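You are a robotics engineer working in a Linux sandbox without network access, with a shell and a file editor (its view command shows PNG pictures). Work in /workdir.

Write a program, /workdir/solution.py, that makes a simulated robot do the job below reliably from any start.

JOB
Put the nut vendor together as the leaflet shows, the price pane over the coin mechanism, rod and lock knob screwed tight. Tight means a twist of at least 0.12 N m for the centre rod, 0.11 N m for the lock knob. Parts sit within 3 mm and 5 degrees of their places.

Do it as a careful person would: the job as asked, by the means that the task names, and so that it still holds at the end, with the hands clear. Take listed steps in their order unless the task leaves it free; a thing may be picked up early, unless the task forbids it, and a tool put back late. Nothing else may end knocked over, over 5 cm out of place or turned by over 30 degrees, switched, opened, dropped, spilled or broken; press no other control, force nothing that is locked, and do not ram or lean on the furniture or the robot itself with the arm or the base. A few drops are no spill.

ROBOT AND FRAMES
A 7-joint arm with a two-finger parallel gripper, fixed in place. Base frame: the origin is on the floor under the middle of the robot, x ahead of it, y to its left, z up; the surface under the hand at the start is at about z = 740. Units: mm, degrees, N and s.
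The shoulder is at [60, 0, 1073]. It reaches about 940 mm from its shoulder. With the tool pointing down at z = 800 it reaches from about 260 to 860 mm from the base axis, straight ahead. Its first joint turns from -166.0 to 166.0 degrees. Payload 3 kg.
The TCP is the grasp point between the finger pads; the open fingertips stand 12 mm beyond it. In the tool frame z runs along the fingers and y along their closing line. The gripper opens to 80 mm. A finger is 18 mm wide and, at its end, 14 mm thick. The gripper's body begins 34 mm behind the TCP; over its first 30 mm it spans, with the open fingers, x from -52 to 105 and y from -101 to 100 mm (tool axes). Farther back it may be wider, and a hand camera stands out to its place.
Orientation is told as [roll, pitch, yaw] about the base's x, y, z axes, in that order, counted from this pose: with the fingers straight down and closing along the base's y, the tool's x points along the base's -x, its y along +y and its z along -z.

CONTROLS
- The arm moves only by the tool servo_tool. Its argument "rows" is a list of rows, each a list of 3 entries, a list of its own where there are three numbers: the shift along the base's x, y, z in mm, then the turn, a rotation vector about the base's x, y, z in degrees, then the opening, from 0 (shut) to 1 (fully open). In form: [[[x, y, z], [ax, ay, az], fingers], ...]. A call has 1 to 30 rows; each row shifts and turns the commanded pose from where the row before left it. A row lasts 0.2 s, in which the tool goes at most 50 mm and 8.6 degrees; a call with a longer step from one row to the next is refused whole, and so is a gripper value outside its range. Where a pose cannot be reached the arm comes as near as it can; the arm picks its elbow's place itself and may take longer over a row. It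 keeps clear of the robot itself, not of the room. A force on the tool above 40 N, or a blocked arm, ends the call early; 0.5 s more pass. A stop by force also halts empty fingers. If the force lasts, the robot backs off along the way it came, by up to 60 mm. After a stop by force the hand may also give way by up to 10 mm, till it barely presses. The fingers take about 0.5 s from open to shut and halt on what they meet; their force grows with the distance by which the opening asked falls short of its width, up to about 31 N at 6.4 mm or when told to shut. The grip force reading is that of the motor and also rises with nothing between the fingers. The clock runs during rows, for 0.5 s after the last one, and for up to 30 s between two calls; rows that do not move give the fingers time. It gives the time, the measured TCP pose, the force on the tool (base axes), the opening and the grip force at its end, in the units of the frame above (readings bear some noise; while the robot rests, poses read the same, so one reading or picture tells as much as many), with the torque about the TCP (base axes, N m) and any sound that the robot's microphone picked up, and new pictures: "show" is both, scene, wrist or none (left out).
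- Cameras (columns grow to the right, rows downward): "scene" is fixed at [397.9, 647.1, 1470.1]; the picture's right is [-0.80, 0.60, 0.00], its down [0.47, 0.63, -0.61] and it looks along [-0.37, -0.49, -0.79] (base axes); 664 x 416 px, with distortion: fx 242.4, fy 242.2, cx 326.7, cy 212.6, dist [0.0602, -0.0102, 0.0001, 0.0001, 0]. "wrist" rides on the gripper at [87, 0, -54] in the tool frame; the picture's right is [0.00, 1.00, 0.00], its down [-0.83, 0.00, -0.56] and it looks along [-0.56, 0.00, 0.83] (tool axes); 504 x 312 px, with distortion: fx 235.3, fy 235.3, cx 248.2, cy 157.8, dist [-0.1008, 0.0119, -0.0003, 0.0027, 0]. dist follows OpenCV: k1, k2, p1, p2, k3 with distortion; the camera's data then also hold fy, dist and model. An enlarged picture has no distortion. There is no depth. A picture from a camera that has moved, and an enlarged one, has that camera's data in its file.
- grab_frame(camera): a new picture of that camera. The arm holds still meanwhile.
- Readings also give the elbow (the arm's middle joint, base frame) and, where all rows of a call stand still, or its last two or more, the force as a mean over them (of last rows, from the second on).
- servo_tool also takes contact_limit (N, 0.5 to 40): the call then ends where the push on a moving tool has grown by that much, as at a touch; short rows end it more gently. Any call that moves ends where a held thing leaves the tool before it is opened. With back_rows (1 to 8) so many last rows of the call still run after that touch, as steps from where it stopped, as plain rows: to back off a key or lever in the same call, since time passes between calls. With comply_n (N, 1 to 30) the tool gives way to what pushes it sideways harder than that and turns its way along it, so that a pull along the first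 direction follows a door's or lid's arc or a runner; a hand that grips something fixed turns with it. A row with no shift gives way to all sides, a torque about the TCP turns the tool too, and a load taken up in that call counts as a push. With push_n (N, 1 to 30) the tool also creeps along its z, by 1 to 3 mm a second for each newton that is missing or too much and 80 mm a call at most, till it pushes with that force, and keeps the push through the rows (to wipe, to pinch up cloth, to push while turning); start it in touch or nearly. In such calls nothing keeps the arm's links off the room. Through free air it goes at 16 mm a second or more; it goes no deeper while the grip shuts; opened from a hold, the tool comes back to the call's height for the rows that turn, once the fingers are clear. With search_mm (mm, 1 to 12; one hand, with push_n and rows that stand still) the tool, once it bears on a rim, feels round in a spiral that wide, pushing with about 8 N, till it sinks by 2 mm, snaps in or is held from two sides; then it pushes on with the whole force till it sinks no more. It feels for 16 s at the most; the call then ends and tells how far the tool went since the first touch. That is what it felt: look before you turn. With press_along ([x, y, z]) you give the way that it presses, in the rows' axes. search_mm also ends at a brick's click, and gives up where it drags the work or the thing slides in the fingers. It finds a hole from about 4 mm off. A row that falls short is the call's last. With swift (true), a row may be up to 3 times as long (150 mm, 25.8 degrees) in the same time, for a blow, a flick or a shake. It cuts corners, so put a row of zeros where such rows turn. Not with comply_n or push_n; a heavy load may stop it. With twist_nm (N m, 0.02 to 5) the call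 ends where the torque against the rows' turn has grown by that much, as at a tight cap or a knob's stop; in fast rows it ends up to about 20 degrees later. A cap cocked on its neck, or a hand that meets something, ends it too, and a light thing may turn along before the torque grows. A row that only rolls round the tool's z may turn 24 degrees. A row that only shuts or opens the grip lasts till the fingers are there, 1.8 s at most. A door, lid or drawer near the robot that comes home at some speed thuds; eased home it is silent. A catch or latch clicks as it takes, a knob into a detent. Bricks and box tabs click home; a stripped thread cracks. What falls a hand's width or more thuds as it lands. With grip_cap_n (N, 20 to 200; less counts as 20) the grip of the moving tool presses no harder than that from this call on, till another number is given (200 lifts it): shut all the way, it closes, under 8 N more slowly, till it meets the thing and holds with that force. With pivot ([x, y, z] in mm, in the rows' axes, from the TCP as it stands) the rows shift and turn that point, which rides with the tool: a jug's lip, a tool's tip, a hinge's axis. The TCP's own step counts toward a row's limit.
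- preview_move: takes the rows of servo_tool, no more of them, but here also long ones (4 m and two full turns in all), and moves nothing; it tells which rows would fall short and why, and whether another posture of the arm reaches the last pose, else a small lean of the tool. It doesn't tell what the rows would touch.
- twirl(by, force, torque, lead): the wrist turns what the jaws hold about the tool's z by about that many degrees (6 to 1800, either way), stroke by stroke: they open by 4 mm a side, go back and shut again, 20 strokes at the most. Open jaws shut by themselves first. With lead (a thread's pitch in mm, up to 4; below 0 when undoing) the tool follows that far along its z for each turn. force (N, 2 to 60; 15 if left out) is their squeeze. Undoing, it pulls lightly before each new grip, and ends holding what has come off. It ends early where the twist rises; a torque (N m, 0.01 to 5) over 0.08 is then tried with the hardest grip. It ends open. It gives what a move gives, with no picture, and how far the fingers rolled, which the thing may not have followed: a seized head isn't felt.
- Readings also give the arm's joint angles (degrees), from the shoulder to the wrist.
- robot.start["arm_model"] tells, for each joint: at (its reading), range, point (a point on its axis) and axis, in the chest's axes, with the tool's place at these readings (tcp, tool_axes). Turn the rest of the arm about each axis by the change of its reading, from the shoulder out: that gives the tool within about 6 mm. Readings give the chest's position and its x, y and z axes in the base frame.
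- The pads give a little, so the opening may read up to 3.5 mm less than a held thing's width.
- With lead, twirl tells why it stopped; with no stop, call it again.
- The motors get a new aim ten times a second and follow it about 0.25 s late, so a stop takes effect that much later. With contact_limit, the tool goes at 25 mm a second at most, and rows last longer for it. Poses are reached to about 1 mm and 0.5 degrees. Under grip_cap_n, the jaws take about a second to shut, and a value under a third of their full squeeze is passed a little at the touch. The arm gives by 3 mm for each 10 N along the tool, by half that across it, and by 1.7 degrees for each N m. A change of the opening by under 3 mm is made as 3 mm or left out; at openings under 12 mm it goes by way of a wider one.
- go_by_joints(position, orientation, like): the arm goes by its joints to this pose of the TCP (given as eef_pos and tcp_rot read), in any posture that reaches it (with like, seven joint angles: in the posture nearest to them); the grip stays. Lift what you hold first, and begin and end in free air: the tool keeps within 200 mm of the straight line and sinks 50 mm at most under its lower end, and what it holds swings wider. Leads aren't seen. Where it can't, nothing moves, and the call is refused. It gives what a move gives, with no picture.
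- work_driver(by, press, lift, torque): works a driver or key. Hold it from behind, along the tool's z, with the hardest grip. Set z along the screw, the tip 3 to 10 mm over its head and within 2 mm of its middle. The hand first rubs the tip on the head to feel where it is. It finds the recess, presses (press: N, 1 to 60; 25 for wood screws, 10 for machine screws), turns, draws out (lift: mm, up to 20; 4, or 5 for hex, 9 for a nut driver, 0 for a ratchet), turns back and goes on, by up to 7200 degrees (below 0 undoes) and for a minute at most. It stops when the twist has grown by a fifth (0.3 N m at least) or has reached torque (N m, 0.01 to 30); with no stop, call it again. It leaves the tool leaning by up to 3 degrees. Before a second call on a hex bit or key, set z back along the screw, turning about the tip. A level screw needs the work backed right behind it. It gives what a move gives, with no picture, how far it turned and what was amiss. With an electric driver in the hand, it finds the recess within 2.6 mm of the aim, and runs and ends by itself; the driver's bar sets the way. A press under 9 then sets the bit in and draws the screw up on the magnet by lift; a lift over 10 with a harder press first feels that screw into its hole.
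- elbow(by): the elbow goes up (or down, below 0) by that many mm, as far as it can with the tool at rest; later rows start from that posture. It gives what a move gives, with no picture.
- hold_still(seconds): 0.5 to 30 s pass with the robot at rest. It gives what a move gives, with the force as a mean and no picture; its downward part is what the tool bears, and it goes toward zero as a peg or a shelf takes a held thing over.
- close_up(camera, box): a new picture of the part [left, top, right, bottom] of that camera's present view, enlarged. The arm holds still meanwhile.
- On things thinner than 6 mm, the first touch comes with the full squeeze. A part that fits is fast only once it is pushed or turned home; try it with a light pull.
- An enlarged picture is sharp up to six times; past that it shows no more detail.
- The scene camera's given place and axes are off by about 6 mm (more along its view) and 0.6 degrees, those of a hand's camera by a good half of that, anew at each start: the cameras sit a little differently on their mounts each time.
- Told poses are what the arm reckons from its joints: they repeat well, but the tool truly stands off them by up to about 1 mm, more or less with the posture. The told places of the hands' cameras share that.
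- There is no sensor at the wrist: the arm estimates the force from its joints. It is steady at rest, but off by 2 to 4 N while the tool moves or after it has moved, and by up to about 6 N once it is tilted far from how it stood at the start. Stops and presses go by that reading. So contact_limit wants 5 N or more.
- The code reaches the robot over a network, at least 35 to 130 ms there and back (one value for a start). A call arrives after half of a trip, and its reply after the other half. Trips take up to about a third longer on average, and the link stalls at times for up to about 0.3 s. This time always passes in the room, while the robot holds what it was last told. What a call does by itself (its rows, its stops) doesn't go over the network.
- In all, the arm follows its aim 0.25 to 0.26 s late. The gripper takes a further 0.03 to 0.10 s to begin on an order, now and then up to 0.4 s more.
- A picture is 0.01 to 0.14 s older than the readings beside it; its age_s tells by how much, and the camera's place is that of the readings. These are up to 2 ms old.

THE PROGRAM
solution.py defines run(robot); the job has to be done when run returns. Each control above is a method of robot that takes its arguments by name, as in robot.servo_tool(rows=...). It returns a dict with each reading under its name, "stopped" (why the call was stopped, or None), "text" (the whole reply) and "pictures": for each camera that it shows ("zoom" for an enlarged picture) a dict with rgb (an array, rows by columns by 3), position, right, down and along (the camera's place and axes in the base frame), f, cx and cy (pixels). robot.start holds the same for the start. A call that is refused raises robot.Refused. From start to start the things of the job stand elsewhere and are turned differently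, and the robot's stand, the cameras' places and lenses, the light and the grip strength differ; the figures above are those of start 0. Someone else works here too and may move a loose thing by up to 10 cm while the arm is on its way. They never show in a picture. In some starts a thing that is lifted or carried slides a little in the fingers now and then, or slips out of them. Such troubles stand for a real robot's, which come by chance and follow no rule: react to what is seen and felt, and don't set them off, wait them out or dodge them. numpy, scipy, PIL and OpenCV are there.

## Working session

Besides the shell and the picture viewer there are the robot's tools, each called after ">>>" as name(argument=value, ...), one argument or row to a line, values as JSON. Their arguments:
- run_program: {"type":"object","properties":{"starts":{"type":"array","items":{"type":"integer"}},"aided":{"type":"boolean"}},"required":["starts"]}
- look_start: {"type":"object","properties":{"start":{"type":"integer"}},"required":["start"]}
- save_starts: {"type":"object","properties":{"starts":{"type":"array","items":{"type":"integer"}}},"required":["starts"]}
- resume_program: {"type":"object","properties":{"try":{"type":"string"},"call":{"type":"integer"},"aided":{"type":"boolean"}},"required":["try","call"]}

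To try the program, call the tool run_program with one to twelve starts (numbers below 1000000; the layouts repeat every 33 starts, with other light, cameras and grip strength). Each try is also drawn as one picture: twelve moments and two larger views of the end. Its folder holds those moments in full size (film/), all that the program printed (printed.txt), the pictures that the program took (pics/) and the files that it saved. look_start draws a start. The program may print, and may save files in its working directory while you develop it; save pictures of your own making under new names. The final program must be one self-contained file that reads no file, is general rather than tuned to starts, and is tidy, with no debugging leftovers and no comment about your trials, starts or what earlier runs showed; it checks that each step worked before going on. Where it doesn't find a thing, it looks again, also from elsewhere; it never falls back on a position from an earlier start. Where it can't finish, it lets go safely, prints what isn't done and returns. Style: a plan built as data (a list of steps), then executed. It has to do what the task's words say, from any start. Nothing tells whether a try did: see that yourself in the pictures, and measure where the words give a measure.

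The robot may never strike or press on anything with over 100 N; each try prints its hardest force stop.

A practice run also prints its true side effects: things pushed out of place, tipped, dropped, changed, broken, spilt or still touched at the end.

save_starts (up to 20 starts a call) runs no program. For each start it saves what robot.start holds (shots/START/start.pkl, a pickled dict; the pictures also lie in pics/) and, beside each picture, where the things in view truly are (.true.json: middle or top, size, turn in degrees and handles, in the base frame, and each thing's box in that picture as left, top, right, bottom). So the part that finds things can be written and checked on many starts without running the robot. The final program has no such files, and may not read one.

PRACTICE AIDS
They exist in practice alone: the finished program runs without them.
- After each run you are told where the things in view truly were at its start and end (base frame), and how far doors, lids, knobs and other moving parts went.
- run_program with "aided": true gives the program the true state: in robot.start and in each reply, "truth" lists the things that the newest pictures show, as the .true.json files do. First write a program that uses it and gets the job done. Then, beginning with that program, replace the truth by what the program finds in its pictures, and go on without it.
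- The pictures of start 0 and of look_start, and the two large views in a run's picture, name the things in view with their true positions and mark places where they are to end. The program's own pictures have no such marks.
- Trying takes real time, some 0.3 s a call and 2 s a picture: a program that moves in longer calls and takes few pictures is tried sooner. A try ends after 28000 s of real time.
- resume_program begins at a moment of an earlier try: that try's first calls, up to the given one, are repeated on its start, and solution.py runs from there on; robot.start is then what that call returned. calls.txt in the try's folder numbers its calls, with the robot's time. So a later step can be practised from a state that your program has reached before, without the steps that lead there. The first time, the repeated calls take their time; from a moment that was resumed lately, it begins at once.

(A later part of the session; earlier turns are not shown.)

```bash
cd /workdir && cat dev/p6_*.py
```

```text
# ---------------------------------------------------------------- choosing a grasp

ANY = tuple(np.arange(7.5, 360, 15))
TILTS = (0, 8, -8, 16, -16, 22, -22, 28, -28, 31, 34, -34, 37, 40, -40, 46, -46, 52, -52, -60)
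HOVER = 45.0

# at: the TCP on the part; yaws: the tool's yaws there; spare: how much wider than the part the fingers open
# skew: how far the fingers come down askew on a thin wall, which turns to them as they close
Grip = namedtuple("Grip", "at yaws width spare skew", defaults=(0,))

GRIPS = {
    MECHANISM.name: [Grip((0, -1.8, 49.3), (0, 180), 8.5, 14), Grip((0, 0, 40), (90, 270), 59.7, 14)],
    DRAWER.name: [Grip((0, 0, 66), (90, 270), 4, 16), Grip((0, 0, 46), (0, 180), 40.3, 14)],
    DECK.name: [Grip((x, y, 24.5), yaws, 23.9, 11)
                for x, y, yaws in ((53, 0, (90, 270)), (-53, 0, (90, 270)), (0, 53, (0, 180)))],
    WHEEL.name: [Grip((0, 0, 27), ANY, 22.2, 14)],
    SLEEVE.name: [Grip((0, 0, 26.5), ANY, 27, 14)],
    COVER.name: [Grip((0, -28, 17), (90, 270), 3.4, 16)],
    ROD.name: [Grip((0, 0, 80), ANY, 16, 12)],
    POST.name: [Grip((0, 0, 107), (0, 90, 180, 270), 13.8, 12)],
    PANE.name: [Grip((0, 0, 89), (0, 180), 3, 15)],
    PRICE_PANE.name: [Grip((0, 0, 89), (0, 180), 3, 15)],
    LID.name: [Grip((0, 0, 23), (0, 90, 180, 270), 39.3, 14)],
    KNOB.name: [Grip((0, 0, 15), ANY, 27, 14)],
}


def skewed(kind, offsets=(0,), skews=(-22, 22, -45, 45)):
    """Variants of a part's first grip, askew and off its middle."""
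    grip = GRIPS[kind.name][0]
    return [grip._replace(at=(x, *grip.at[1:]), spare=grip.spare + 32 * np.tan(np.radians(abs(skew))), skew=skew)
            for x in offsets for skew in (0, *skews) if x or skew]


# grips that only serve to move a part on the table
MAKESHIFTS = {
    MECHANISM.name: skewed(MECHANISM, (0, -16, 16)),
    DRAWER.name: skewed(DRAWER),
    COVER.name: [Grip((0, -28, 17), (0, 180), 21.2, 12), *skewed(COVER)],
    POST.name: skewed(POST, skews=(-11, 11)),
    LID.name: [Grip((0, 0, 23), ANY, 39.3, 14)],
    KNOB.name: [Grip((0, 0, 21), ANY, 27, 14)],
}

# grips on a part that lies: across it, or on its two ends; yaws count from its x
LYING_GRIPS = {
    MECHANISM.name: [Grip((0, 0, 32), (0, 180), 59.7, 14), Grip((0, 0, 20), (0, 180), 59.7, 14),
                     Grip((0, -2, 22), (90, 270), 44, 14)],
    DRAWER.name: [Grip((0, 0, 61), (0, 180), 4, 16)],
    SLEEVE.name: [Grip((0, 0, 15), (0, 180), 27, 12), Grip((0, 0, 10), (90, 270), 20.2, 16)],
    ROD.name: [Grip((0, 0, z), (0, 180), 16, 12) for z in (71, 40, 10)],
    POST.name: [Grip((0, 0, z), (0, 180), 13.8, 12) for z in (84, 100, 55)],
    KNOB.name: [Grip((0, 0, 11), (0, 180), 27, 12), Grip((0, 0, 9.5), (90, 270), 19.1, 12)],
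}

# pick, tool: the tool's pose on the part before and after the fingers close
# turn: the part's yaw on its seat; early: how far above the seat it is let go; side: from where the hand comes
Grasp = namedtuple("Grasp", "cost grip pick tool turn early side", defaults=(UP,))


def grips_of(kind, makeshift):
    return GRIPS[kind.name] + (MAKESHIFTS.get(kind.name, []) if makeshift else [])


def grip_pose(grip, yaw, tilt):
    """The tool's pose on the part; tilted fingers reach no lower than upright ones."""
    T = tool_pose(grip.at, yaw, tilt)
    return shifted(T, (grip.at[2] - 11.5 - apply(T, [(-9, 0, 11.5), (9, 0, 11.5)])[:, 2].min()) * UP)


def release_opening(grip):
    return max(grip.width + 9, 12.5)


def clearance(T, opening, items, pads=True):
    """The least distance from the hand at T to the shapes and the table; below 0 if they meet.

    The wrist's distance counts for less, as its place is known only roughly.
    """
    fingers, balls = finger_shape(round(opening), pads), wrist_balls(T)
    tips = apply(T, np.vstack([p.corners for p in (*PALM.prisms, *fingers.prisms)]))
    least, drops = tips[:, 2].min() - TABLE, np.array([0, 1, 2, 4, 8])
    for shape, place in items:
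        back = inv(place)
        least = min(least, (shape.distance(apply(back, balls)) - WRIST - 10) / 4)
        q = apply(back, tips)
        if least > 0 and (q.min(0) < shape.high + 12).all() and (q.max(0) > shape.low - 12).all():
            walls = apply(inv(back @ T), shape.walls[shape.walls[:, 2] > q[:, 2].min() - 12])
            sunk = shape.holds(np.vstack([q - drop * UP for drop in drops])).reshape(len(drops), -1).any(1)
            least = min(least, PALM.distance(walls, 12), fingers.distance(walls, 12), *(drops[sunk] - 1))
    return least


def strain(T, rise):
    """How awkward the arm is at T and `rise` above it; infinite if it cannot get there."""
    if not (reachable(T) and reachable(shifted(T, rise * UP))):
        return np.inf
    reach = max(0, stretch(T) - 670, 270 - stretch(T)) / 8
    return reach + max(0, -20 - bend(T)) / 4 + max(0, abs(twist(T) - 45) - 110) / 12 + abs(twist(T)) / 150


def crowding(gap):
    return np.inf if gap < 0.4 else 6 / (gap + 1) if gap < 12 else 0.0


def room_to_take(kind, start, grip, tool, others):
    """The open hand's clearance from the part itself and from the others."""
    T, opening = start @ tool, grip.width + grip.spare
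    return min(clearance(T, opening, [(kind.shape, start)], pads=False), clearance(T, opening, others))


def likenesses(kind, T):
    """The poses that a fallen part at T may be taken to have; one that can roll has its x level in them."""
    if T[2, 2] > 0.85 or kind.period > 90:
        return [T]
    T = T @ pose(yaw=np.degrees(np.arctan2(-T[2, 0], T[2, 1])))
    if kind is POST:
        return [T, T @ upended(kind.shape)]
    return [T @ pose(yaw=yaw) for yaw in range(0, 180 if T[2, 2] < -0.98 else 1, 30)]


def lying_tools(kind, lean):
    """Grips and tool poses on a part that lies at that lean, with the fingers' tips below the gripped point."""
    T = kind.shape.resting(lean)
    for grip, depth in itertools.product(LYING_GRIPS.get(kind.name, ()), (9, 3)):
        x, y, z = apply(T, grip.at)
        for yaw, tilt in itertools.product(grip.yaws, (46, 38, 28, 14, 0, -14, -24, -40)):
            if yaw % 180 == 0 or abs(T[2, 2]) < 0.3:
                above = grip._replace(at=(x, y, max(z - depth, 2) + 11.5))
                yield grip, inv(T) @ grip_pose(above, yaw - 90, tilt), 9 - depth


def fallen_grasps(kind, start, others):
    """The ways to take a part that lies or leans, the easiest first: each is a pose of the part and a grasp."""
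    ways = []
    for T in likenesses(kind, start):
        usual = [(grip, grip_pose(grip, yaw, 0), 0) for grip in GRIPS[kind.name] for yaw in grip.yaws]
        for grip, tool, cost in usual if T[2, 2] > 0.85 else lying_tools(kind, np.degrees(np.arctan2(*T[2, 1:3]))):
            cost += strain(T @ tool, HOVER)
            if cost < np.inf:
                cost += crowding(room_to_take(kind, T, grip, tool, others))
                ways.append((T, Grasp(cost, grip, tool, tool, 0, 0)))
    return sorted((way for way in ways if way[1].cost < np.inf), key=lambda way: way[1].cost)


def takeable(kind, start, others, spare=0):
    """Whether some grasp picks the part up, with that much room and reach to spare."""
    if abs(lean_of(start)) > 5:
        return bool(fallen_grasps(kind, start, others))
    tools = ((grip, grip_pose(grip, yaw + grip.skew, tilt))
             for tilt in TILTS for grip in grips_of(kind, True) for yaw in grip.yaws)
    return any(strain(farther(start, 2 * spare) @ tool, HOVER) < np.inf
               and crowding(room_to_take(kind, start, grip, tool, others) - spare) < np.inf for grip, tool in tools)


def choose_grasp(kind, start, seat, entry, others, shunned=()):
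    """The easiest grasp with which a part can be both taken at `start` and brought to its seat, or None."""
    options = []
    for grip in grips_of(kind, makeshift=not entry):
        for yaw, tilt in itertools.product(grip.yaws, TILTS):
            tool = grip_pose(grip, yaw, tilt)
            taking = strain(start @ grip_pose(grip, yaw + grip.skew, tilt), HOVER) + abs(tilt) / 5 + max(0, -tilt) / 10
            taking += 4 * (grip not in GRIPS[kind.name]) + abs(grip.skew) / 10
            taking += 8 * sum(norm(turn_between(tool, old)) < 40 for old in shunned)
            for turned in np.arange(0, 360, kind.period or 15) if taking < np.inf else ():
                cost = taking + strain(seat @ pose(yaw=turned) @ tool, entry + 15)
                options.append((cost, grip, yaw, tilt, turned))

    @functools.lru_cache(maxsize=None)
    def at_pick(grip, yaw, tilt):
        return crowding(room_to_take(kind, start, grip, grip_pose(grip, yaw + grip.skew, tilt), others))

    @functools.lru_cache(maxsize=None)
    def at_seat(grip, yaw, tilt, turned):
        T = seat @ pose(yaw=turned) @ grip_pose(grip, yaw, tilt)
        cheapest = (np.inf, 0)
        for early in (0, 1, 2, 4, 7, 10):
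            if early <= 0.3 * entry and 1.5 * early < cheapest[0]:
                gap = clearance(shifted(T, early * UP), release_opening(grip), others)
                cheapest = min(cheapest, (crowding(gap) + 1.5 * early, early))
        return cheapest

    best = None
    for cost, grip, yaw, tilt, turned in sorted(options):
        if cost >= (best.cost if best else np.inf):
            break
        if at_pick(grip, yaw, tilt) < np.inf:
            same = (grip, (yaw + turned) % 360, tilt, 0) if grip.yaws is ANY else (grip, yaw, tilt, turned)
            placing, early = at_seat(*same)
            cost += at_pick(grip, yaw, tilt) + placing
            if cost < (best.cost if best else np.inf):
                pick, tool = grip_pose(grip, yaw + grip.skew, tilt), grip_pose(grip, yaw, tilt)
                best = Grasp(cost, grip, pick, tool, turned, early)
    return best


# ---------------------------------------------------------------- sliding a pane that lies

PRESS = Grip((0, 0, 15.3), tuple(range(0, 360, 15)), 24, 0)
PRESSES = [(yaw, tilt) for tilt in (0, 12, -12, 25, -25, 40, -40, 55, -55) for yaw in PRESS.yaws]
STRIDE = 24.0
OVERHANG = 26.0
SCOOP = 20.0


def lying_frame(T):
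    """A frame on the table under the middle of a pane that lies at T, with its y toward the pane's foot."""
    return pose(*apply(T, PANE.shape.middle)[:2], TABLE, np.degrees(np.arctan2(T[0, 2], -T[1, 2])))


def press_spots(T):
    """Where to press on a pane that lies at T: on its middle or, if it slopes, below that; else to one side."""
    downhill = T[:3, 1] * np.sign(T[2, 1]) * (1, 1, 0)
    best = 16 * unit(downhill) * (norm(downhill) > 0.1)
    others = [lying_frame(T)[:3, :2] @ (x, y) for x in (-32, 0, 32) for y in (-28, 0, 28) if x or y]
    return [shifted(lying_frame(T), aside) for aside in (best, *sorted(others, key=lambda aside: norm(aside - best)))]


def press_room(spot, press, others):
    """The hand's clearance when its fingertips press on a pane at the spot; 0 if it cannot get there."""
    T = spot @ grip_pose(PRESS, *press)
    return clearance(shifted(T, 5 * UP), PRESS.width, others) if strain(T, 30) < np.inf else 0


class Slideway:
    """A search for the way along which fingertips, pressed on a spot of a pane, can slide it to the table's edge.

    A node counts strides along and across that edge, and degrees of turn.
    """

    def __init__(self, bench, pane, spot, edge):
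        self.chart, self.pane, self.spot, self.edge = bench.chart, pane, spot, edge
        self.others = bench.others(pane)
        self.standing = [thing for thing in bench.things if thing is not pane and not thing.carrier]
        self.lying = inv(spot) @ lying_frame(pane.pose)
        self.footprint = np.array([(x, y, 0) for x in np.linspace(-51, 51, 15) for y in np.linspace(-47, 47, 15)])
        self.overlaps, self.room = (functools.lru_cache(maxsize=None)(test) for test in (self.overlaps, self.room))

    def place(self, node):
        return shifted(self.spot, STRIDE * self.edge[:3, :2] @ node[:2]) @ pose(yaw=node[2])

    def overlaps(self, node):
        """For each thing on the table, how much of the pane would be on it or next to it."""
        points = apply(self.place(node) @ self.lying, self.footprint)
        local = [(apply(inv(thing.pose), points)[:, :2], thing.shape) for thing in self.standing]
        return np.array([((q > shape.low[:2] - 6) & (q < shape.high[:2] + 6)).all(1).sum() for q, shape in local])

    def on_table(self, node, margin=50):
        return all(map(self.chart.on_table, apply(self.place(node) @ self.lying, margin * SIX_WAYS)))

    def room(self, node, tilt):
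        return press_room(self.place(node), (0, tilt), self.others)

    def serves(self, press, gap, node):
        return self.room((*node[:2], (node[2] + press[0]) % 360), press[1]) > gap

    def passable(self, nodes, gap):
        return any(all(self.serves(press, gap, node) for node in nodes) for press in PRESSES)

    def at_edge(self, node):
        """Whether the pane's top faces the edge there, with room for the arm beside the robot."""
        T = inv(self.edge) @ self.place(node) @ self.lying
        aside = abs(T[0, 3] - apply(inv(self.edge), SHOULDER)[0])
        facing = T[1, 1] if self.pane.kind is PRICE_PANE else abs(T[1, 1])
        return (facing > 0.99 and T[1, 3] < 100 and 320 < aside < 500
                and not any(self.overlaps((node[0], node[1] - strides, node[2])).any() for strides in (0, 3))
                and self.on_table((node[0], node[1] + 4, node[2]), 130))

    def nodes(self):
        """The cheapest way that never moves farther onto anything and soon leaves tight places; None if there is none."""
        moves = [(i, j, 0) for i in (-1, 0, 1) for j in (-1, 0, 1) if i or j] + [(0, 0, -15), (0, 0, 15)]
        queue, reached = [(0.0, [(0, 0, 0)])], set()
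        while queue:
            cost, way = heapq.heappop(queue)
            node = way[-1]
            if node in reached or not self.passable(way[-2:], 1):
                continue
            reached.add(node)
            if self.at_edge(node):
                return way
            toll = 1 + 12 * self.overlaps(node).any() + 5 * (not self.passable([node], 6))
            for i, j, turned in moves:
                after = (node[0] + i, node[1] + j, (node[2] + turned) % 360)
                if after not in reached and (self.overlaps(after) <= self.overlaps(node)).all():
                    if self.on_table(after) or (j > 0 and not self.on_table(node)):
                        heapq.heappush(queue, (cost + toll * (np.hypot(i, j) or 1), [*way, after]))
        return None

    def legs(self, way):
        """The way cut into lists of places, each as long as one roomy hold of the hand allows, else one stride."""
        while len(way) > 1:
            count = next(count for count in range(2, len(way) + 1)
                         if count == len(way) or not self.passable(way[:count + 1], 6))
            yield [self.place(node) for node in way[:count]]
            way = way[count - 1:]
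```

```bash
cd /workdir && sed -n 1,360p dev/p7_job.py
```

```text
# ---------------------------------------------------------------- the job

# onto: the part that takes it; seats: its poses on that part; entry: how far above a seat they first meet
Step = namedtuple("Step", "kind onto seats entry thread", defaults=(None,))

# depth: how far the part is screwed down from its seat; torque: the twist at which it counts as tight
# squeeze: a grip under which the pads begin to slide on the part at about one and a half times that twist
Thread = namedtuple("Thread", "depth torque squeeze")

PLAN = [
    Step(MECHANISM, BODY, [pose(0, -62.5, 39.8)], 44.7),
    Step(DRAWER, BODY, [pose(0, 38, 11.5)], 73),
    Step(DECK, BODY, [pose(0, 0, 78.1)], 50),
    Step(WHEEL, DECK, [pose(0, 0, 10.9)], 39),
    Step(SLEEVE, WHEEL, [pose(x, y, 1.8) for x, y in POCKETS], 12),
    Step(COVER, DECK, [pose(0, 0, 35)], 15),
    Step(ROD, DECK, [pose(0, 0, 43.9)], 6, Thread(6, 0.12, 60)),
    Step(POST, DECK, [pose(x, y, 10.9) for x, y in CORNERS], 16),
    Step(PRICE_PANE, DECK, [pose(0, -54.6, 26.8)], 94),
    Step(PANE, DECK, [pose(yaw=yaw) @ pose(0, -54.6, 26.8) for yaw in (90, 180, 270)], 94),
    Step(LID, DECK, [pose(0, 0, 113.8)], 34),
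    Step(KNOB, LID, [pose(0, 0, 28.3)], 7, Thread(6.8, 0.11, 20)),
]

PITCH = 1.0

# how far beside its seat a part is lined up, try after try
OFFSETS = [(0, 0), (0, 0), (0.8, 0), (-0.8, 0), (0, 0.7), (0, -0.7), (1.6, 0), (-1.6, 0)]

# the moves by which the pane rack may be slid, the slightest first
SLIDES = [pose(yaw=way) @ pose(length, yaw=turned - way)
          for length, turned in sorted(itertools.product((0, 21, 42), (0, -12, 12, -24, 24)), key=norm)
          for way in range(0, 360, 30 if length else 360)]


class Target(namedtuple("Target", "base seat entry")):
    """A place for a part: a seat on a base, or on the table if there is no base."""

    @property
    def pose(self):
        return self.base.pose @ self.seat if self.base else self.seat

    @property
    def level(self):
        return self.seat[2, 3] + (self.base.level if self.base else 0)


class Fitter(Bench):
    """Takes the parts one by one and sets them on their seats."""

    def __init__(self, robot):
        super().__init__(robot)
        self.grasp, self.home, self.gripped = None, None, 0.0
        self.failed = []

    # ------------------------------------------------------------ taking

    def hover(self, T, grasp, shunned):
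        """Brings the open hand over a part at T."""
        self.arm.opening = grasp.grip.width + grasp.grip.spare
        if not self.dip_to(shifted(T @ grasp.pick, HOVER * grasp.side)):
            shunned.append(grasp.tool)
            raise Trouble("the hand met something on its way down")

    def approach(self, part, target, shunned):
        """Hovers over the part with a grasp that suits the target, once the part is seen to be there."""
        sign = part.carrier if part.shape.clear else part
        for _ in range(4):
            before = upright(part.pose, part.level)
            grasp = choose_grasp(part.kind, before, target.pose, target.entry, self.others(part), shunned)
            if grasp is None:
                return None
            self.hover(before, grasp, shunned)
            part.astray = not self.recheck(sign)
            if part.astray:
                self.seek(part.carrier if part.shape.tall and part.carrier else part)
            elif norm(part.pose[:3, 3] - before[:3, 3]) < 5:
                part.pose = pose(*part.pose[:3, 3], yaw_of(part.pose if part.kind.period else before))
                return grasp
        raise Trouble(f"the {part.kind.name} is not where it is expected")

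    def close_on(self, part, grasp):
        """Lowers the fingers and closes them on the part; gives its pose in the hand."""
        arm = self.arm
        T = part.pose @ grasp.pick
        aim = arm.corrected(T)
        over = shifted(aim, 30 * grasp.side)
        stopped = arm.follow([*line(arm.aim, over, 8), *line(over, aim, 5)], contact_limit=8)
        if stopped and arm.error(T)[2] < -25:
            arm.move(aim, 5, contact_limit=8)
        missed = arm.error(T)
        if norm(missed) > 3:
            raise Trouble(f"the fingers do not get down to the {part.kind.name}")
        arm.fingers(0)
        if abs(arm.width + 1 - grasp.grip.width) > min(2.5, 0.6 * grasp.grip.width):
            raise Trouble(f"the fingers did not close on the {part.kind.name}")
        return shifted(inv(grasp.tool), missed[:3] @ T[:3, :3] * (1, 0, 1))

    def take(self, part, grasp):
        """Closes the fingers on the part and lifts it."""
        arm = self.arm
        part.astray = part.shape.clear
        self.in_hand, part.astray = self.close_on(part, grasp), False
        seat = part.pose @ grasp.pick @ inv(grasp.tool)
        seat[2, 3] = part.level
        self.home = Target(part.carrier, inv(part.carrier.pose) @ seat, 15) if part.carrier else Target(None, seat, 0)
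        self.held, self.grasp, self.gripped, part.carrier = part, grasp, arm.width, None
        others = self.others(part)
        if not part.shape.clear:
            found = fit([self.picture(part.corners, 5)], part.shape, part.pose, (0.6, 0.4, 0.3, 0.5, 0.05, 1.0), others,
                        about=grasp.tool[:3, 3], axes=arm.pose[:3, :3])
            if found.share >= part.kind.enough:
                self.in_hand = inv(arm.pose) @ found.pose
        if not self.lift(25):
            self.release(self.home, 0)
            raise Trouble(f"the {part.kind.name} did not come up")

    def lift(self, height):
        """Draws the held part straight up; if it is caught, eases it back and gives False."""
        arm, start = self.arm, self.arm.aim
        step, limit = (1.5, 9) if self.held.kind in (ROD, KNOB) else (4, 20)
        stopped = arm.shift(height * UP, step, contact_limit=limit)
        self.check_hold()
        if stopped:
            arm.move(start, 2, contact_limit=limit)
        return not stopped

    def check_hold(self):
        if self.arm.width < 0.5 * self.gripped:
            raise Trouble(f"the {self.held.kind.name} slipped out")

    def look_at_pane(self):
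        """The pose of the held pane, which the camera sees edge-on, from the two ends of its nearer edge."""
        tool = self.arm.pose
        T = tool @ inv(self.grasp.tool)
        along, across, up = T[:3, 0], tool[:3, 1], T[:3, 2]
        side = np.sign(along @ tool[:3, 0]) * self.held.shape.high[0]
        rows, errors = list(np.diag([1, 0.25, 1])), [0, 0, 0]
        lean = 0.0
        for height, reach, second in ((CHAMFER, 18, 0), (self.held.shape.high[2] - CHAMFER, 10, 1.4 * CHAMFER)):
            corner = apply(T, (side, 0, height))
            view = self.picture(corner[None], reach + 4)
            end = view.strip_end(corner, across, reach, second)
            if not second:
                lean = view.strip_offset(end + np.arange(2, 12, 0.5)[:, None] * up, across)
            normal = unit(np.cross(across, end - view.eye)) / 0.15
            rows.append([along @ normal, up @ normal, np.radians(np.cross(across, corner - tool[:3, 3]) @ normal)])
            errors.append((end - corner) @ normal)
        forward, rise, swing = np.linalg.lstsq(np.array(rows), np.array(errors), rcond=None)[0]
        return nudged(T, np.r_[forward * along + rise * up + lean * across, swing * across], tool[:3, 3])

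    def look_at_part(self):
        """The pose of the held part, which may have slid down, swung or spun in the fingers."""
        part, tool = self.held, self.arm.pose
        others = self.others(part)
        view = self.picture(np.vstack([part.corners, part.corners - 8 * UP]), 3)
        options = dict(about=self.grasp.tool[:3, 3], axes=tool[:3, :3])
        fits = [fit([view], part.shape, part.pose, (0.3, 0.3, 0.3, 0.5, 0.5, 0.5), others, **options)]
        across = np.cross(tool[:3, 1], UP)
        for drops in np.arange(1, 13, 0.5).reshape(3, -1):
            swung = [nudged(part.pose, np.r_[0, 0, 0, angle * tool[:3, 1]], tool[:3, 3]) for angle in (-3, 0, 3)]
            shifts = np.array([x * across - z * UP for x in np.arange(-1.5, 1.6, 0.5) for z in drops])
            for start in scan([view], part.shape, swung, shifts, 0.6, others):
                fits.append(fit([view], part.shape, start, (1, 0.3, 1, 1, 2, 0.5), others, **options))
        if part.kind in (WHEEL, LID):
            spun = [part.pose @ pose(yaw=yaw) for yaw in range(-16, 17, 2)]
            for start in scan([view], part.shape, spun, np.outer(np.arange(0, 7, 0.5), -UP), 0.8, others):
                fits.append(fit([view], part.shape, start, (0.5, 0.3, 1, 1, 1, 2), others, **options))
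        return max(fits, key=lambda f: f.share + 0.06 * (f is fits[0])).pose

    def look_in_hand(self):
        self.check_hold()
        self.in_hand = inv(self.arm.pose) @ (self.look_at_pane() if self.held.shape.clear else self.look_at_part())

    # ------------------------------------------------------------ placing

    def mouth(self, target):
        """The pose at which the held part enters its seat; for a pane, between the tops of its posts."""
        T = shifted(target.pose, target.entry * UP)
        if not (self.held.shape.clear and target.base.kind is DECK):
            return T
        tops = []
        for side in (-1, 1):
            foot = apply(target.pose, (side * CORNERS[-1][0], 0, 0))
            post = min(self.all(POST), key=lambda thing: norm(thing.pose[:3, 3] - foot))
            view = self.picture(post.corners[post.corners[:, 2] > post.middle[2]], 10)
            found = fit([view], post.shape, post.pose, (0.3, 0.3, 0.3, 0.6, 0.6, 2), self.others(post),
                        about=np.zeros(3))
            tops.append(apply(found.pose if found.share >= POST.enough else post.pose, (0, 0, post.shape.high[2])))
        along = tops[1] - tops[0]
        return pose(*np.mean(tops, 0)[:2], T[2, 3], np.degrees(np.arctan2(along[1], along[0])))

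    def plain_behind(self, T):
        """Whether the held part's nearer edge would show against the bare table, with the tool at T."""
        eye, corners = (T @ self.camera)[:3, 3], self.held.shape.corners
        ends = apply(T @ self.in_hand, corners[apply(self.in_hand, corners)[:, 0] > 0])
        rays = (ends[:, None] + 0.06 * norm(ends - eye)[:, None, None] * SIX_WAYS).reshape(-1, 3) - eye
        ground = eye + rays * (TABLE + 1 - eye[2]) / np.minimum(rays[:, 2:], -1)
        hidden = any(shape.hides(apply(inv(place), ground), apply(inv(place), eye)).any()
                     for shape, place in self.others(self.held))
        return not hidden and all(map(self.chart.on_table, ground))

    def lookouts(self, T, target):
        """Poses beside and above T from which the held part neither hides its base nor shows against it."""
        if self.held.shape.clear:
            outward = target.pose[:3, 1] * (-1 if target.seat[:3, 3] @ target.seat[:3, 1] < 0 else 1)
            asides = [distance * outward for distance in (45, 60, 75, 95, 120, -100, -125, 150)]
        else:
            jutting = apply(self.in_hand, self.held.shape.corners)[:, 0].max()
            asides = [min(0, 30 - jutting) * unit(T[:3, 0] * (1, 1, 0))]
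        rise = max(0, self.headroom(T))
        poses = [within_reach(shifted(T, aside + max(rise, self.headroom(shifted(T, aside))) * UP)) for aside in asides]
        return sorted(poses, key=lambda place: not self.plain_behind(place))[:4]

    def confirm(self, base, span):
        if base and self.recheck(base, span) is False:
            raise Trouble(f"the {base.kind.name} is not where it is expected")

    def insert(self, target, turned, early, offset):
        """Lines the held part up just over its seat and lowers it; gives how far above the seat it stopped."""
        arm, spin = self.arm, pose(yaw=turned)
        above = shifted(target.pose @ spin, (target.entry + 20) * UP) @ inv(self.in_hand)
        ends = []
        for lookout in self.lookouts(above, target):
            self.travel(lookout)
            self.look_in_hand()
            ends.append(apply(self.in_hand, self.held.shape.corners))
            if any(np.abs(ends[-1] - earlier).max() < 1.5 for earlier in ends[:-1]):
                break
        high = within_reach(shifted(above, (arm.aim[2, 3] - above[2, 3]) * UP))
        self.confirm(target.base, 10)
        near = arm.corrected(shifted(target.pose @ spin, (target.entry + 12) * UP) @ inv(self.in_hand))
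        if arm.follow([*line(arm.aim, high, 8), *line(high, near, 8)], contact_limit=10):
            raise Trouble(f"the {self.held.kind.name} met something over its seat")
        if not self.held.shape.clear:
            self.look_in_hand()
        self.confirm(target.base, 4)
        tip, back = self.in_hand[:3, 3], inv(self.in_hand)
        mouth = shifted(self.mouth(target) @ spin, (arm.pose[:3, :2] @ offset) * (1, 1, 0))
        over, seat = shifted(mouth, 3.5 * UP) @ back, target.pose @ spin @ back
        stopped = arm.move(arm.corrected(over), 5, contact_limit=10) or arm.land(over, tip)
        inside = shifted(arm.aim, -7 * UP)
        bottom = shifted(arm.aim, seat[:3, 3] - over[:3, 3] + (early or -2.5) * UP)
        stopped = stopped or arm.follow([*line(arm.aim, inside, 2), *line(inside, bottom, 3)], contact_limit=6.5)
        if stopped and -arm.error(seat, tip)[2] > early + 2:
            arm.move(bottom, 3, contact_limit=6.5)
        self.check_hold()
        return -arm.error(seat, tip)[2] - early

    def release(self, target, turned):
        """Lets the held part go at the target and draws the fingers up."""
        arm, part = self.arm, self.held
        arm.move(shifted(arm.aim, max(0, arm.at[2] - arm.aim[2, 3]) * UP))
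        self.held, part.carrier, part.level = None, target.base, target.level
        part.pose = target.pose @ pose(yaw=turned)
        self.let_go(self.grasp.grip)

    def lay_down(self, T):
        """Lowers the held part to a pose on the table till it touches, and lets it go."""
        self.travel(shifted(T, 30 * UP) @ inv(self.in_hand))
        self.arm.move(self.arm.corrected(shifted(T, -2 * UP) @ inv(self.in_hand)), 3, contact_limit=6.5)
        self.check_hold()
        self.release(Target(None, T, 0), 0)

    def let_go(self, grip):
        for wider in (0, 6, 12):
            self.arm.fingers(release_opening(grip) + wider)
            if not self.arm.shift(HOVER * UP, 5, contact_limit=10):
                return
        raise Trouble("the fingers do not come clear")

    def put(self, target, turned, early):
        """Sets the held part on its seat; where it meets an edge, it is lined up anew."""
        for offset in OFFSETS:
            if self.insert(target, turned, early, offset) < max(2.5, 0.12 * target.entry) or not self.lift(12):
                return self.release(target, turned)
        raise Trouble(f"the {self.held.kind.name} does not go in")

    def sits(self, part, target):
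        """Looks whether a part sits on the target; if it is seen elsewhere near by, notes that."""
        period = part.kind.period or 1
        T = target.pose @ pose(yaw=period * round((yaw_of(part.pose) - yaw_of(target.pose)) / period))
        for turned in (0, 60):
            if turned:
                self.overlook(part.middle, turned)
            view = self.picture(np.vstack([part.corners, part.corners + 8 * UP]), 5)
            fits = [fit([view], part.shape, shifted(T, rise * UP), (1, 1, 1, 1, 1, 2), self.others(part))
                    for rise in (0, 3, 6, 10)]
            found = max(fits, key=lambda f: f.share + 0.08 * (f is fits[0]))
            off = apply(found.pose, part.shape.middle) - apply(T, part.shape.middle)
            askew = turn_between(T, found.pose) * (1, 1, part.kind.period > 0)
            if found.share >= part.kind.enough and norm(off) < 2.6 and norm(askew) < 4:
                part.pose, part.level = upright(found.pose, T[2, 3]) if part.kind is WHEEL else T, target.level
                return True
        if found.share >= part.kind.enough:
            part.pose, part.level = found.pose, found.pose[2, 3]
        return False

    def screw(self, part, thread, target):
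        """Turns a part home till the twist has twice passed what counts as tight, then till the pads slide."""
        arm, grip = self.arm, GRIPS[part.kind.name][0]
        home = target._replace(seat=shifted(target.seat, -thread.depth * UP))
        at = apply(target.pose, grip.at)
        T = tool_pose(at, bearing(at) + 100)
        arm.opening = grip.width + grip.spare
        if not self.dip_to(shifted(T, HOVER * UP)) or arm.move(arm.corrected(T), 5, contact_limit=8):
            raise Trouble(f"the fingers met something on the way to the {part.kind.name}")
        stops = 0
        for by in (1080, 1080, 540, 360, 360):
            stops = stops + 1 if arm.twirl(by, thread.squeeze, 1.4 * thread.torque, PITCH) else 0
            if stops == 2:
                break
        arm.roll(60 - twist(arm.aim))
        arm.shift((apply(home.pose, grip.at)[2] + 2 - arm.at[2]) * UP, 2, contact_limit=8)
        arm.fingers(0, grip_cap_n=thread.squeeze)
        gripped = abs(arm.width + 1 - grip.width) < 2.5
        arm.roll(-70, 4)
        arm.fingers(grip.width + grip.spare, grip_cap_n=200)
        arm.shift(HOVER * UP, 5, contact_limit=10)
        if not (self.sits(part, home) and gripped):
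            raise Trouble(f"the {part.kind.name} did not screw tight")

    # ------------------------------------------------------------ making way

    def set_aside(self, part, suits):
        """Moves a part to a free place of the table that suits; False if there is none."""
        others = self.others(part)
        for place, yaw in itertools.product(self.free_places(part)[:40], range(0, part.kind.period or 1, 180)):
            T = place @ pose(yaw=yaw)
            if suits(T) and choose_grasp(part.kind, part.pose, T, 0, others):
                return self.bring(part, Target(None, T, 0), [])
        return False

    def movable(self):
        """The parts not yet fitted that can stand on the table."""
        return [thing for thing in self.things
                if thing.kind.name in GRIPS and not thing.shape.clear and thing.root.kind is not BODY]

    def free_without(self, part, gone, added=()):
        return takeable(part.kind, part.pose, [*self.others(part, *gone), *added])

    def clear_way(self, part):
        """Sets aside the parts that keep the hand from this one; False if that cannot be done or does not help."""
        blockers = [thing for thing in self.movable() if thing is not part]
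        if not self.free_without(part, blockers):
            return False
        for thing in sorted(blockers, key=lambda thing: -norm(thing.middle - part.middle)):
            if self.free_without(part, set(blockers) - {thing}):
                blockers.remove(thing)
        return all(self.set_aside(thing, lambda T: self.free_without(part, blockers, [(thing.shape, T)]))
                   for thing in sorted(blockers, key=lambda thing: radius(thing.middle)))

    def fetch(self, part, target, crowd=None):
        """Moves a part to where it can be taken, from among the crowd, with a grasp that suits the target."""
        return not part.shape.clear and self.clear_way(part) and self.set_aside(
            part, lambda T: choose_grasp(part.kind, T, target.pose, target.entry, crowd or self.others(part)))

    def rehearse(self, steps):
```

```bash
cd /workdir && sed -n 361,680p dev/p7_job.py
```

```text
        """Goes through the steps in thought; gives each part that could not be taken, with its target and crowd."""
        stuck = []
        with self.supposing():
            for step in steps:
                for part, target in self.errands(step):
                    crowd = self.others(part)
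                    if not (choose_grasp(part.kind, farther(part.pose), target.pose, target.entry, crowd)
                            if part.shape.clear else takeable(part.kind, part.pose, crowd, spare=1)):
                        stuck.append((part, Target(None, target.pose, target.entry), crowd))
                    part.pose = target.pose
        return stuck

    def better_place(self, handle, barred, steps):
        """A pose near the pane rack's first one that leaves the barred parts and all panes within reach, or None."""
        rack, grasp = handle.carrier, choose_grasp(handle.kind, handle.pose, handle.pose, 0, self.others(handle))
        for slide in SLIDES if grasp else ():
            with self.supposing():
                self.relocate(rack, rack.first @ slide)
                tool = handle.pose @ grasp.tool
                if (self.room(rack, rack.pose) > 6 and reachable(tool) and clearance(tool, 18, self.others(handle)) > 2
                        and all(takeable(part.kind, part.pose, self.others(part, *self.movable()), spare=2)
                                for part in barred)
                        and not any(part.shape.clear for part, _, _ in self.rehearse(steps))):
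                    return rack.pose
        return None

    def slide_rack(self, handle, barred, steps):
        """Slides the pane rack a little, by one of its panes, so that the barred parts can be taken."""
        rack, goal = handle.carrier, self.better_place(handle, barred, steps)
        grasp = None if goal is None else self.approach(handle, Target(None, handle.pose, 0), [])
        if grasp:
            self.close_on(handle, grasp)
            before = self.arm.pose
            self.arm.move(goal @ inv(rack.pose) @ self.arm.aim, 2.5, contact_limit=12)
            self.relocate(rack, upright(self.arm.pose @ inv(before) @ rack.pose, TABLE))
            self.let_go(grasp.grip)
            self.locate(rack)

    def look_ahead(self, steps):
        """Brings within reach, as far as that can be done now, the parts that would be out of it in their turn."""
        stuck = self.rehearse(steps)
        barred = [part for part, _, _ in stuck if part.shape.clear or not self.free_without(part, self.movable())]
        panes = [thing for thing in self.things if thing.shape.clear and thing.root.kind is PANE_RACK]
        if barred and panes:
            handle = min(panes, key=lambda pane: radius(pane.middle))
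            with contextlib.suppress(Trouble):
                self.persist(functools.partial(self.slide_rack, handle, barred, steps), Target(handle.root, pose(), 0))
            stuck = self.rehearse(steps)
        for part, target, crowd in stuck:
            with contextlib.suppress(Trouble):
                self.persist(functools.partial(self.fetch, part, target, crowd), target)

    # ------------------------------------------------------------ fallen parts

    def landings(self, part, grasp, lean, places):
        """The poses at that lean on the places in which the hand can set the part down, the easiest first."""
        rest, opening = part.shape.resting(lean), release_opening(grasp.grip)
        tool = pose(z=TABLE) @ rest @ grasp.tool
        if tool[2, 2] > -0.66 or clearance(tool, opening, ()) < 0.4 + 2 * (abs(lean) < 45):
            return []
        others, needed = self.others(part), 15 + 0.45 * abs(rest[:2, 2] @ (0, part.shape.high[2]))
        poses = [place @ pose(yaw=yaw) @ rest for place in places if self.room(part, place) > needed
                 for yaw in range(0, 360, 180 if part.kind.period else 60)]
        costs = [strain(T @ grasp.tool, HOVER) + crowding(clearance(T @ grasp.tool, opening, others)) for T in poses]
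        return [poses[k] for k in np.argsort(costs, kind="stable") if costs[k] < np.inf]

    def righting(self, part, ways, places):
        """A way to take a fallen part and a pose to leave it in: upright, about to drop upright, or on its side."""
        leans = [lean for lean in (0, 10, 20, 30) if lean * part.shape.high[2] < 650] + [100, 112]
        for lean, (T, grasp) in itertools.product(leans, ways):
            if lean < 90 or abs(lean_of(T)) > 135:
                for sign in (1, -1) if abs(lean_of(T)) > 170 else (np.sign(lean_of(T)),):
                    for goal in self.landings(part, grasp, sign * lean, places):
                        return T, grasp, goal
        return None

    def relaying(self, part, ways, places):
        """A way to take a fallen part, and a pose in which it still lies but can be righted."""
        for T, grasp in ways[:6]:
            lean = 90 if part.shape.tall else min((0, *part.kind.leans), key=lambda rest: abs(wrap(rest - lean_of(T))))
            for goal in self.landings(part, grasp, lean, places)[:16]:
                if self.righting(part, fallen_grasps(part.kind, goal, self.others(part)), places):
                    return T, grasp, goal
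        return None

    def stand_up(self, part):
        """Makes one move toward standing a fallen part up."""
        if not takeable(part.kind, part.pose, self.others(part)):
            self.clear_way(part)
        ways, places = fallen_grasps(part.kind, part.pose, self.others(part)), self.free_places(part, 150)[:30]
        ways = [way for way in ways if all(norm(step_between(way[1].tool, old)) > 9 for old in self.failed)] or ways
        plan = self.righting(part, ways, places) or self.relaying(part, ways, places)
        if not plan:
            raise Trouble(f"there is no way to stand the {part.kind.name} up")
        part.pose, grasp, goal = plan
        part.level = part.pose[2, 3]
        self.failed.append(grasp.tool)
        self.hover(part.pose, grasp, [])
        self.take(part, grasp)
        self.lay_down(goal)
        self.failed.clear()

    def retrieve(self, part):
        """Finds a part that went astray and, if it lies, stands it up."""
        for _ in range(5):
            below, *back = self.way_back(part)
            found = self.search(part, [below], self.coloured_places(part, True), back, self.coloured_places(part, False))
            if not found or lean_of(part.pose) == 0:
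                return
            self.stand_up(part)
        raise Trouble(f"the {part.kind.name} does not stand up")

    # ------------------------------------------------------------ fallen panes

    def find_pane(self, pane):
        """Notes where a stray pane is; as its faint edges are easily mistaken, its tint on the table comes first."""
        base = pane.carrier
        if base and base.kind is DECK and self.sits(pane, Target(base, inv(base.pose) @ pane.pose, 0)):
            return
        if not (self.search(pane, self.coloured_places(pane, True)) or self.search_rack(pane)
                or self.search(pane, self.coloured_places(pane, False), [] if base else self.way_back(pane)) or base):
            raise Trouble(f"the {pane.kind.name} cannot be found")

    def slide(self, pane, spots):
        """Presses the fingertips on a lying pane at the first spot, and draws it through the others."""
        arm, others = self.arm, self.others(pane)
        press = max(PRESSES, key=lambda way: min(press_room(spot, way, others) for spot in spots) - abs(way[1]) / 20)
        tool, normal = grip_pose(PRESS, *press), pane.pose[:3, 1]
        tips = apply(spots[0], [(0, 0, 0)]) + np.outer((-22, 22), (spots[0] @ tool)[:3, 1])
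        height = max(((pane.middle - tips) @ normal / normal[2]).max() - 1.5, 0)
        T = shifted(spots[0] @ tool, height * UP)
        arm.opening = PRESS.width
        if not self.dip_to(shifted(T, 25 * UP)):
            raise Trouble("the hand met something on its way down")
        arm.move(arm.corrected(shifted(T, -5 * UP)), 3, contact_limit=6)
        if abs(arm.error(T)[2]) > 3 + 0.3 * height:
            raise Trouble(f"the fingertips do not meet the {pane.kind.name}")
        grasped = inv(arm.pose) @ lying_frame(pane.pose)
        poses = [T for A, B in zip(spots, spots[1:]) for T in line(A @ tool, B @ tool, 4 if height > 3 else 9)]
        for k in range(0, len(poses), 30):
            level = [shifted(T, (arm.aim[2, 3] - T[2, 3]) * UP) for T in poses[k:k + 30]]
            if arm.follow(level, push_n=7, press_along=[0, 0, -1]):
                break
        pane.pose = upright(arm.pose @ grasped, TABLE) @ pane.shape.resting(90)
        arm.shift(30 * UP, 8)
        if norm(arm.error(poses[-1])[:2]) > 8:
            raise Trouble(f"the {pane.kind.name} did not slide")

    def slide_to_edge(self, pane, edge):
        """Draws a pane off whatever it lies against, and on to a place near the table's edge."""
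        for _ in range(4):
            slideways = (Slideway(self, pane, spot, edge) for spot in press_spots(pane.pose))
            slideway, way = next(((each, way) for each in slideways if (way := each.nodes())), (None, []))
            if len(way) == 1:
                return
            if not way:
                break
            lying_on = sum(slideway.overlaps(node).any() for node in way)
            for spots in slideway.legs(way[:lying_on + 1] if lying_on else way):
                self.slide(pane, spots)
            if not self.search(pane, [pane.middle], self.coloured_places(pane, True)):
                break
        raise Trouble(f"the {pane.kind.name} does not get to the table's edge")

    def hang_over(self, pane):
        """Slides a lying pane till its top juts out over the table's edge."""
        edge = self.chart.near_side(self.chart.table)
        self.slide_to_edge(pane, edge)
        edge = edge @ pose(apply(inv(edge), pane.middle)[0])
        self.overlook(pane.middle)
        found = match(self.picture(apply(edge, 90 * SIX_WAYS[[0, 3]]), 30), TABLE_EDGE, edge, 24, self.others())
        if found.share < TABLE_EDGE.enough:
            raise Trouble("the table's edge cannot be made out")
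        if pane.pose[:3, 2] @ edge[:3, 1] > 0:
            pane.pose = pane.pose @ upended(pane.shape)
        goal = found.pose @ pose(apply(inv(found.pose), pane.middle)[0], pane.shape.middle[2] - OVERHANG)
        self.slide(pane, [T @ pose(0, 15) for T in (lying_frame(pane.pose), upright(goal, TABLE))])

    def grasp_as_standing(self, pane, T, target):
        grasp = choose_grasp(pane.kind, T, target.pose, target.entry, self.others(pane))
        if grasp is None:
            raise Trouble(f"there is no way to grasp the fallen {pane.kind.name}")
        return grasp

    def reach_under(self, pane, target):
        """Brings the open hand before a pane's jutting top; gives the grasp, in which the lower finger lifts it."""
        grasp = self.grasp_as_standing(pane, lying_frame(pane.pose), target)
        T = pane.pose @ frame(turn((-SCOOP, 0, 0))) @ grasp.tool
        T = shifted(T, pane.shape.high[2] * (1 - np.cos(np.radians(SCOOP))) * T[:3, 2] + 2 * UP)
        grasp = grasp._replace(pick=inv(pane.pose) @ T, side=-T[:3, 2], grip=grasp.grip._replace(spare=77))
        self.hover(pane.pose, grasp, [])
        return grasp

    def tip_up(self, pane, target):
        """Tips a pane off the neighbour that it leans on, with a finger behind both; gives the grasp on its top."""
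        jut = pane.shape.high[2] * pane.pose[:3, 2] * (1, 1, 0)
        pane.pose = upright(pane.pose, TABLE + PANE_RACK.shape.high[2])
        grasp = self.grasp_as_standing(pane, pane.pose, target)
        opening, tool = np.clip(2 * norm(jut) - 14, 20, 80), shifted(grasp.tool, 4 * UP)
        grasp = grasp._replace(grip=grasp.grip._replace(spare=opening - grasp.grip.width), pick=tool, tool=tool)
        behind = (norm(jut) + 7 - opening / 2) * unit(jut)
        self.hover(shifted(pane.pose, behind), grasp, [])
        for aside in (behind, 0):
            self.arm.move(self.arm.corrected(shifted(pane.pose @ tool, aside - 5.5 * UP)), 4, contact_limit=7)
        return grasp._replace(side=0 * UP)

    def take_fallen(self, pane, target):
        """Takes a pane that leans or lies, and turns it to hang straight down."""
        pane.astray, leaning = True, abs(lean_of(pane.pose)) < 40
        if not leaning:
            self.hang_over(pane)
        self.take(pane, (self.tip_up if leaning else self.reach_under)(pane, target))
        self.home = Target(self.all(PANE_RACK)[0], self.slot_of(pane), 15)
        if not leaning:
            self.go_above(shifted(lying_frame(pane.pose) @ pose(0, 60), 60 * UP) @ self.grasp.tool)

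    # ------------------------------------------------------------ the steps

    def recover(self, target):
        """After a trouble: notes where a part that slipped out should have come down, and gets the hand clear."""
        arm, part = self.arm, self.held
        if part and arm.width < 0.5 * self.gripped:
            fell = Target(None, upright(arm.pose @ self.in_hand, TABLE), 0)
            place = next(place for place in (self.home, target, fell) if norm((place.pose - fell.pose)[:2, 3]) < 15)
            self.held, part.carrier, part.level, part.pose = None, place.base, place.level, place.pose
            part.astray = True
        if not self.held:
            arm.fingers(max(arm.opening, arm.width + 10))
        arm.move(within_reach(shifted(arm.aim, HOVER * UP)), 5, contact_limit=15)

    def put_back(self):
        self.put(self.home, 0, 0)

    def bring(self, part, target, shunned):
        """Takes the part and sets it on the target; False if no one grasp serves for both."""
        grasp = self.approach(part, target, shunned)
        if grasp:
            shunned.append(grasp.tool)
            self.take(part, grasp)
            self.put(target, grasp.turn, grasp.early)
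        return grasp is not None

    def seat(self, part, target, steps, shunned):
        """Gets a part onto its seat; if need be by way of the table, and with other things moved aside first."""
        if part.carrier is target.base and self.sits(part, target):
            return
        if part.shape.clear and not part.carrier:
            self.take_fallen(part, target)
            self.put(target, self.grasp.turn, self.grasp.early)
        elif not self.bring(part, target, shunned):
            self.look_ahead(steps)
            if not (self.bring(part, target, []) or self.fetch(part, target) and self.bring(part, target, [])):
                raise Trouble(f"there is no way to grasp the {part.kind.name}")
        if not self.sits(part, target):
            raise Trouble(f"the {part.kind.name} does not sit on its seat")

    def persist(self, action, target):
        """Carries out an action at the target, starting afresh after each trouble."""
        trouble = None
        for _ in range(6):
            try:
                if self.held:
                    self.put_back()
                for thing in self.things:
                    if thing.astray:
                        (self.find_pane if thing.shape.clear else self.retrieve)(thing)
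                        thing.astray = False
                if trouble and target.base:
                    self.locate(target.base)
                return action()
            except Trouble as error:
                trouble = error
                self.recover(target)
        raise trouble

    def errands(self, step):
        """The step's loose parts with their targets: the farthest seat first, each with the nearest part left."""
        base = self.all(step.onto)[0]
        parts = [part for part in self.all(step.kind) if part.root.kind is not BODY]
        parts.sort(key=lambda part: -radius(part.middle))
        seats = sorted(step.seats, key=lambda seat: radius((base.pose @ seat)[:3, 3]))
        return [(part, Target(base, seat, step.entry)) for part, seat in zip(parts, seats)][::-1]

    def do(self, step, later):
        """Carries out a step, once the parts of the later steps are sure to stay within reach."""
        self.look_ahead([step, *later])
        for part, target in self.errands(step):
            self.persist(functools.partial(self.seat, part, target, [step, *later], []), target)
            if step.thread:
                self.persist(functools.partial(self.screw, part, step.thread, target), target)

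    def stand_clear(self):
        """Sets down what is still held and raises the hand over everything."""
        if self.held:
            with contextlib.suppress(Trouble):
                self.put_back()
        if self.held:
            with contextlib.suppress(Trouble):
                places = [T for T in self.free_places(self.held) if reachable(T @ inv(self.in_hand))]
                self.lay_down(places[0] if places else upright(self.held.pose, TABLE))
        with contextlib.suppress(Trouble):
            self.arm.shift(max(0, self.headroom(self.arm.aim) + 60) * UP, 8, contact_limit=15)


def run(robot):
    fitter, done = Fitter(robot), 0
    try:
        fitter.take_stock()
        for step in PLAN:
            fitter.do(step, PLAN[done + 1:])
            done += 1
    except Trouble as trouble:
        print(f"Stopped: {trouble}.")
    fitter.stand_clear()
    if done < len(PLAN):
        print("Not done:", ", ".join(step.kind.name for step in PLAN[done:]))
    else:
        print("The nut vendor is put together; the rod and the lock knob are screwed tight.")
```

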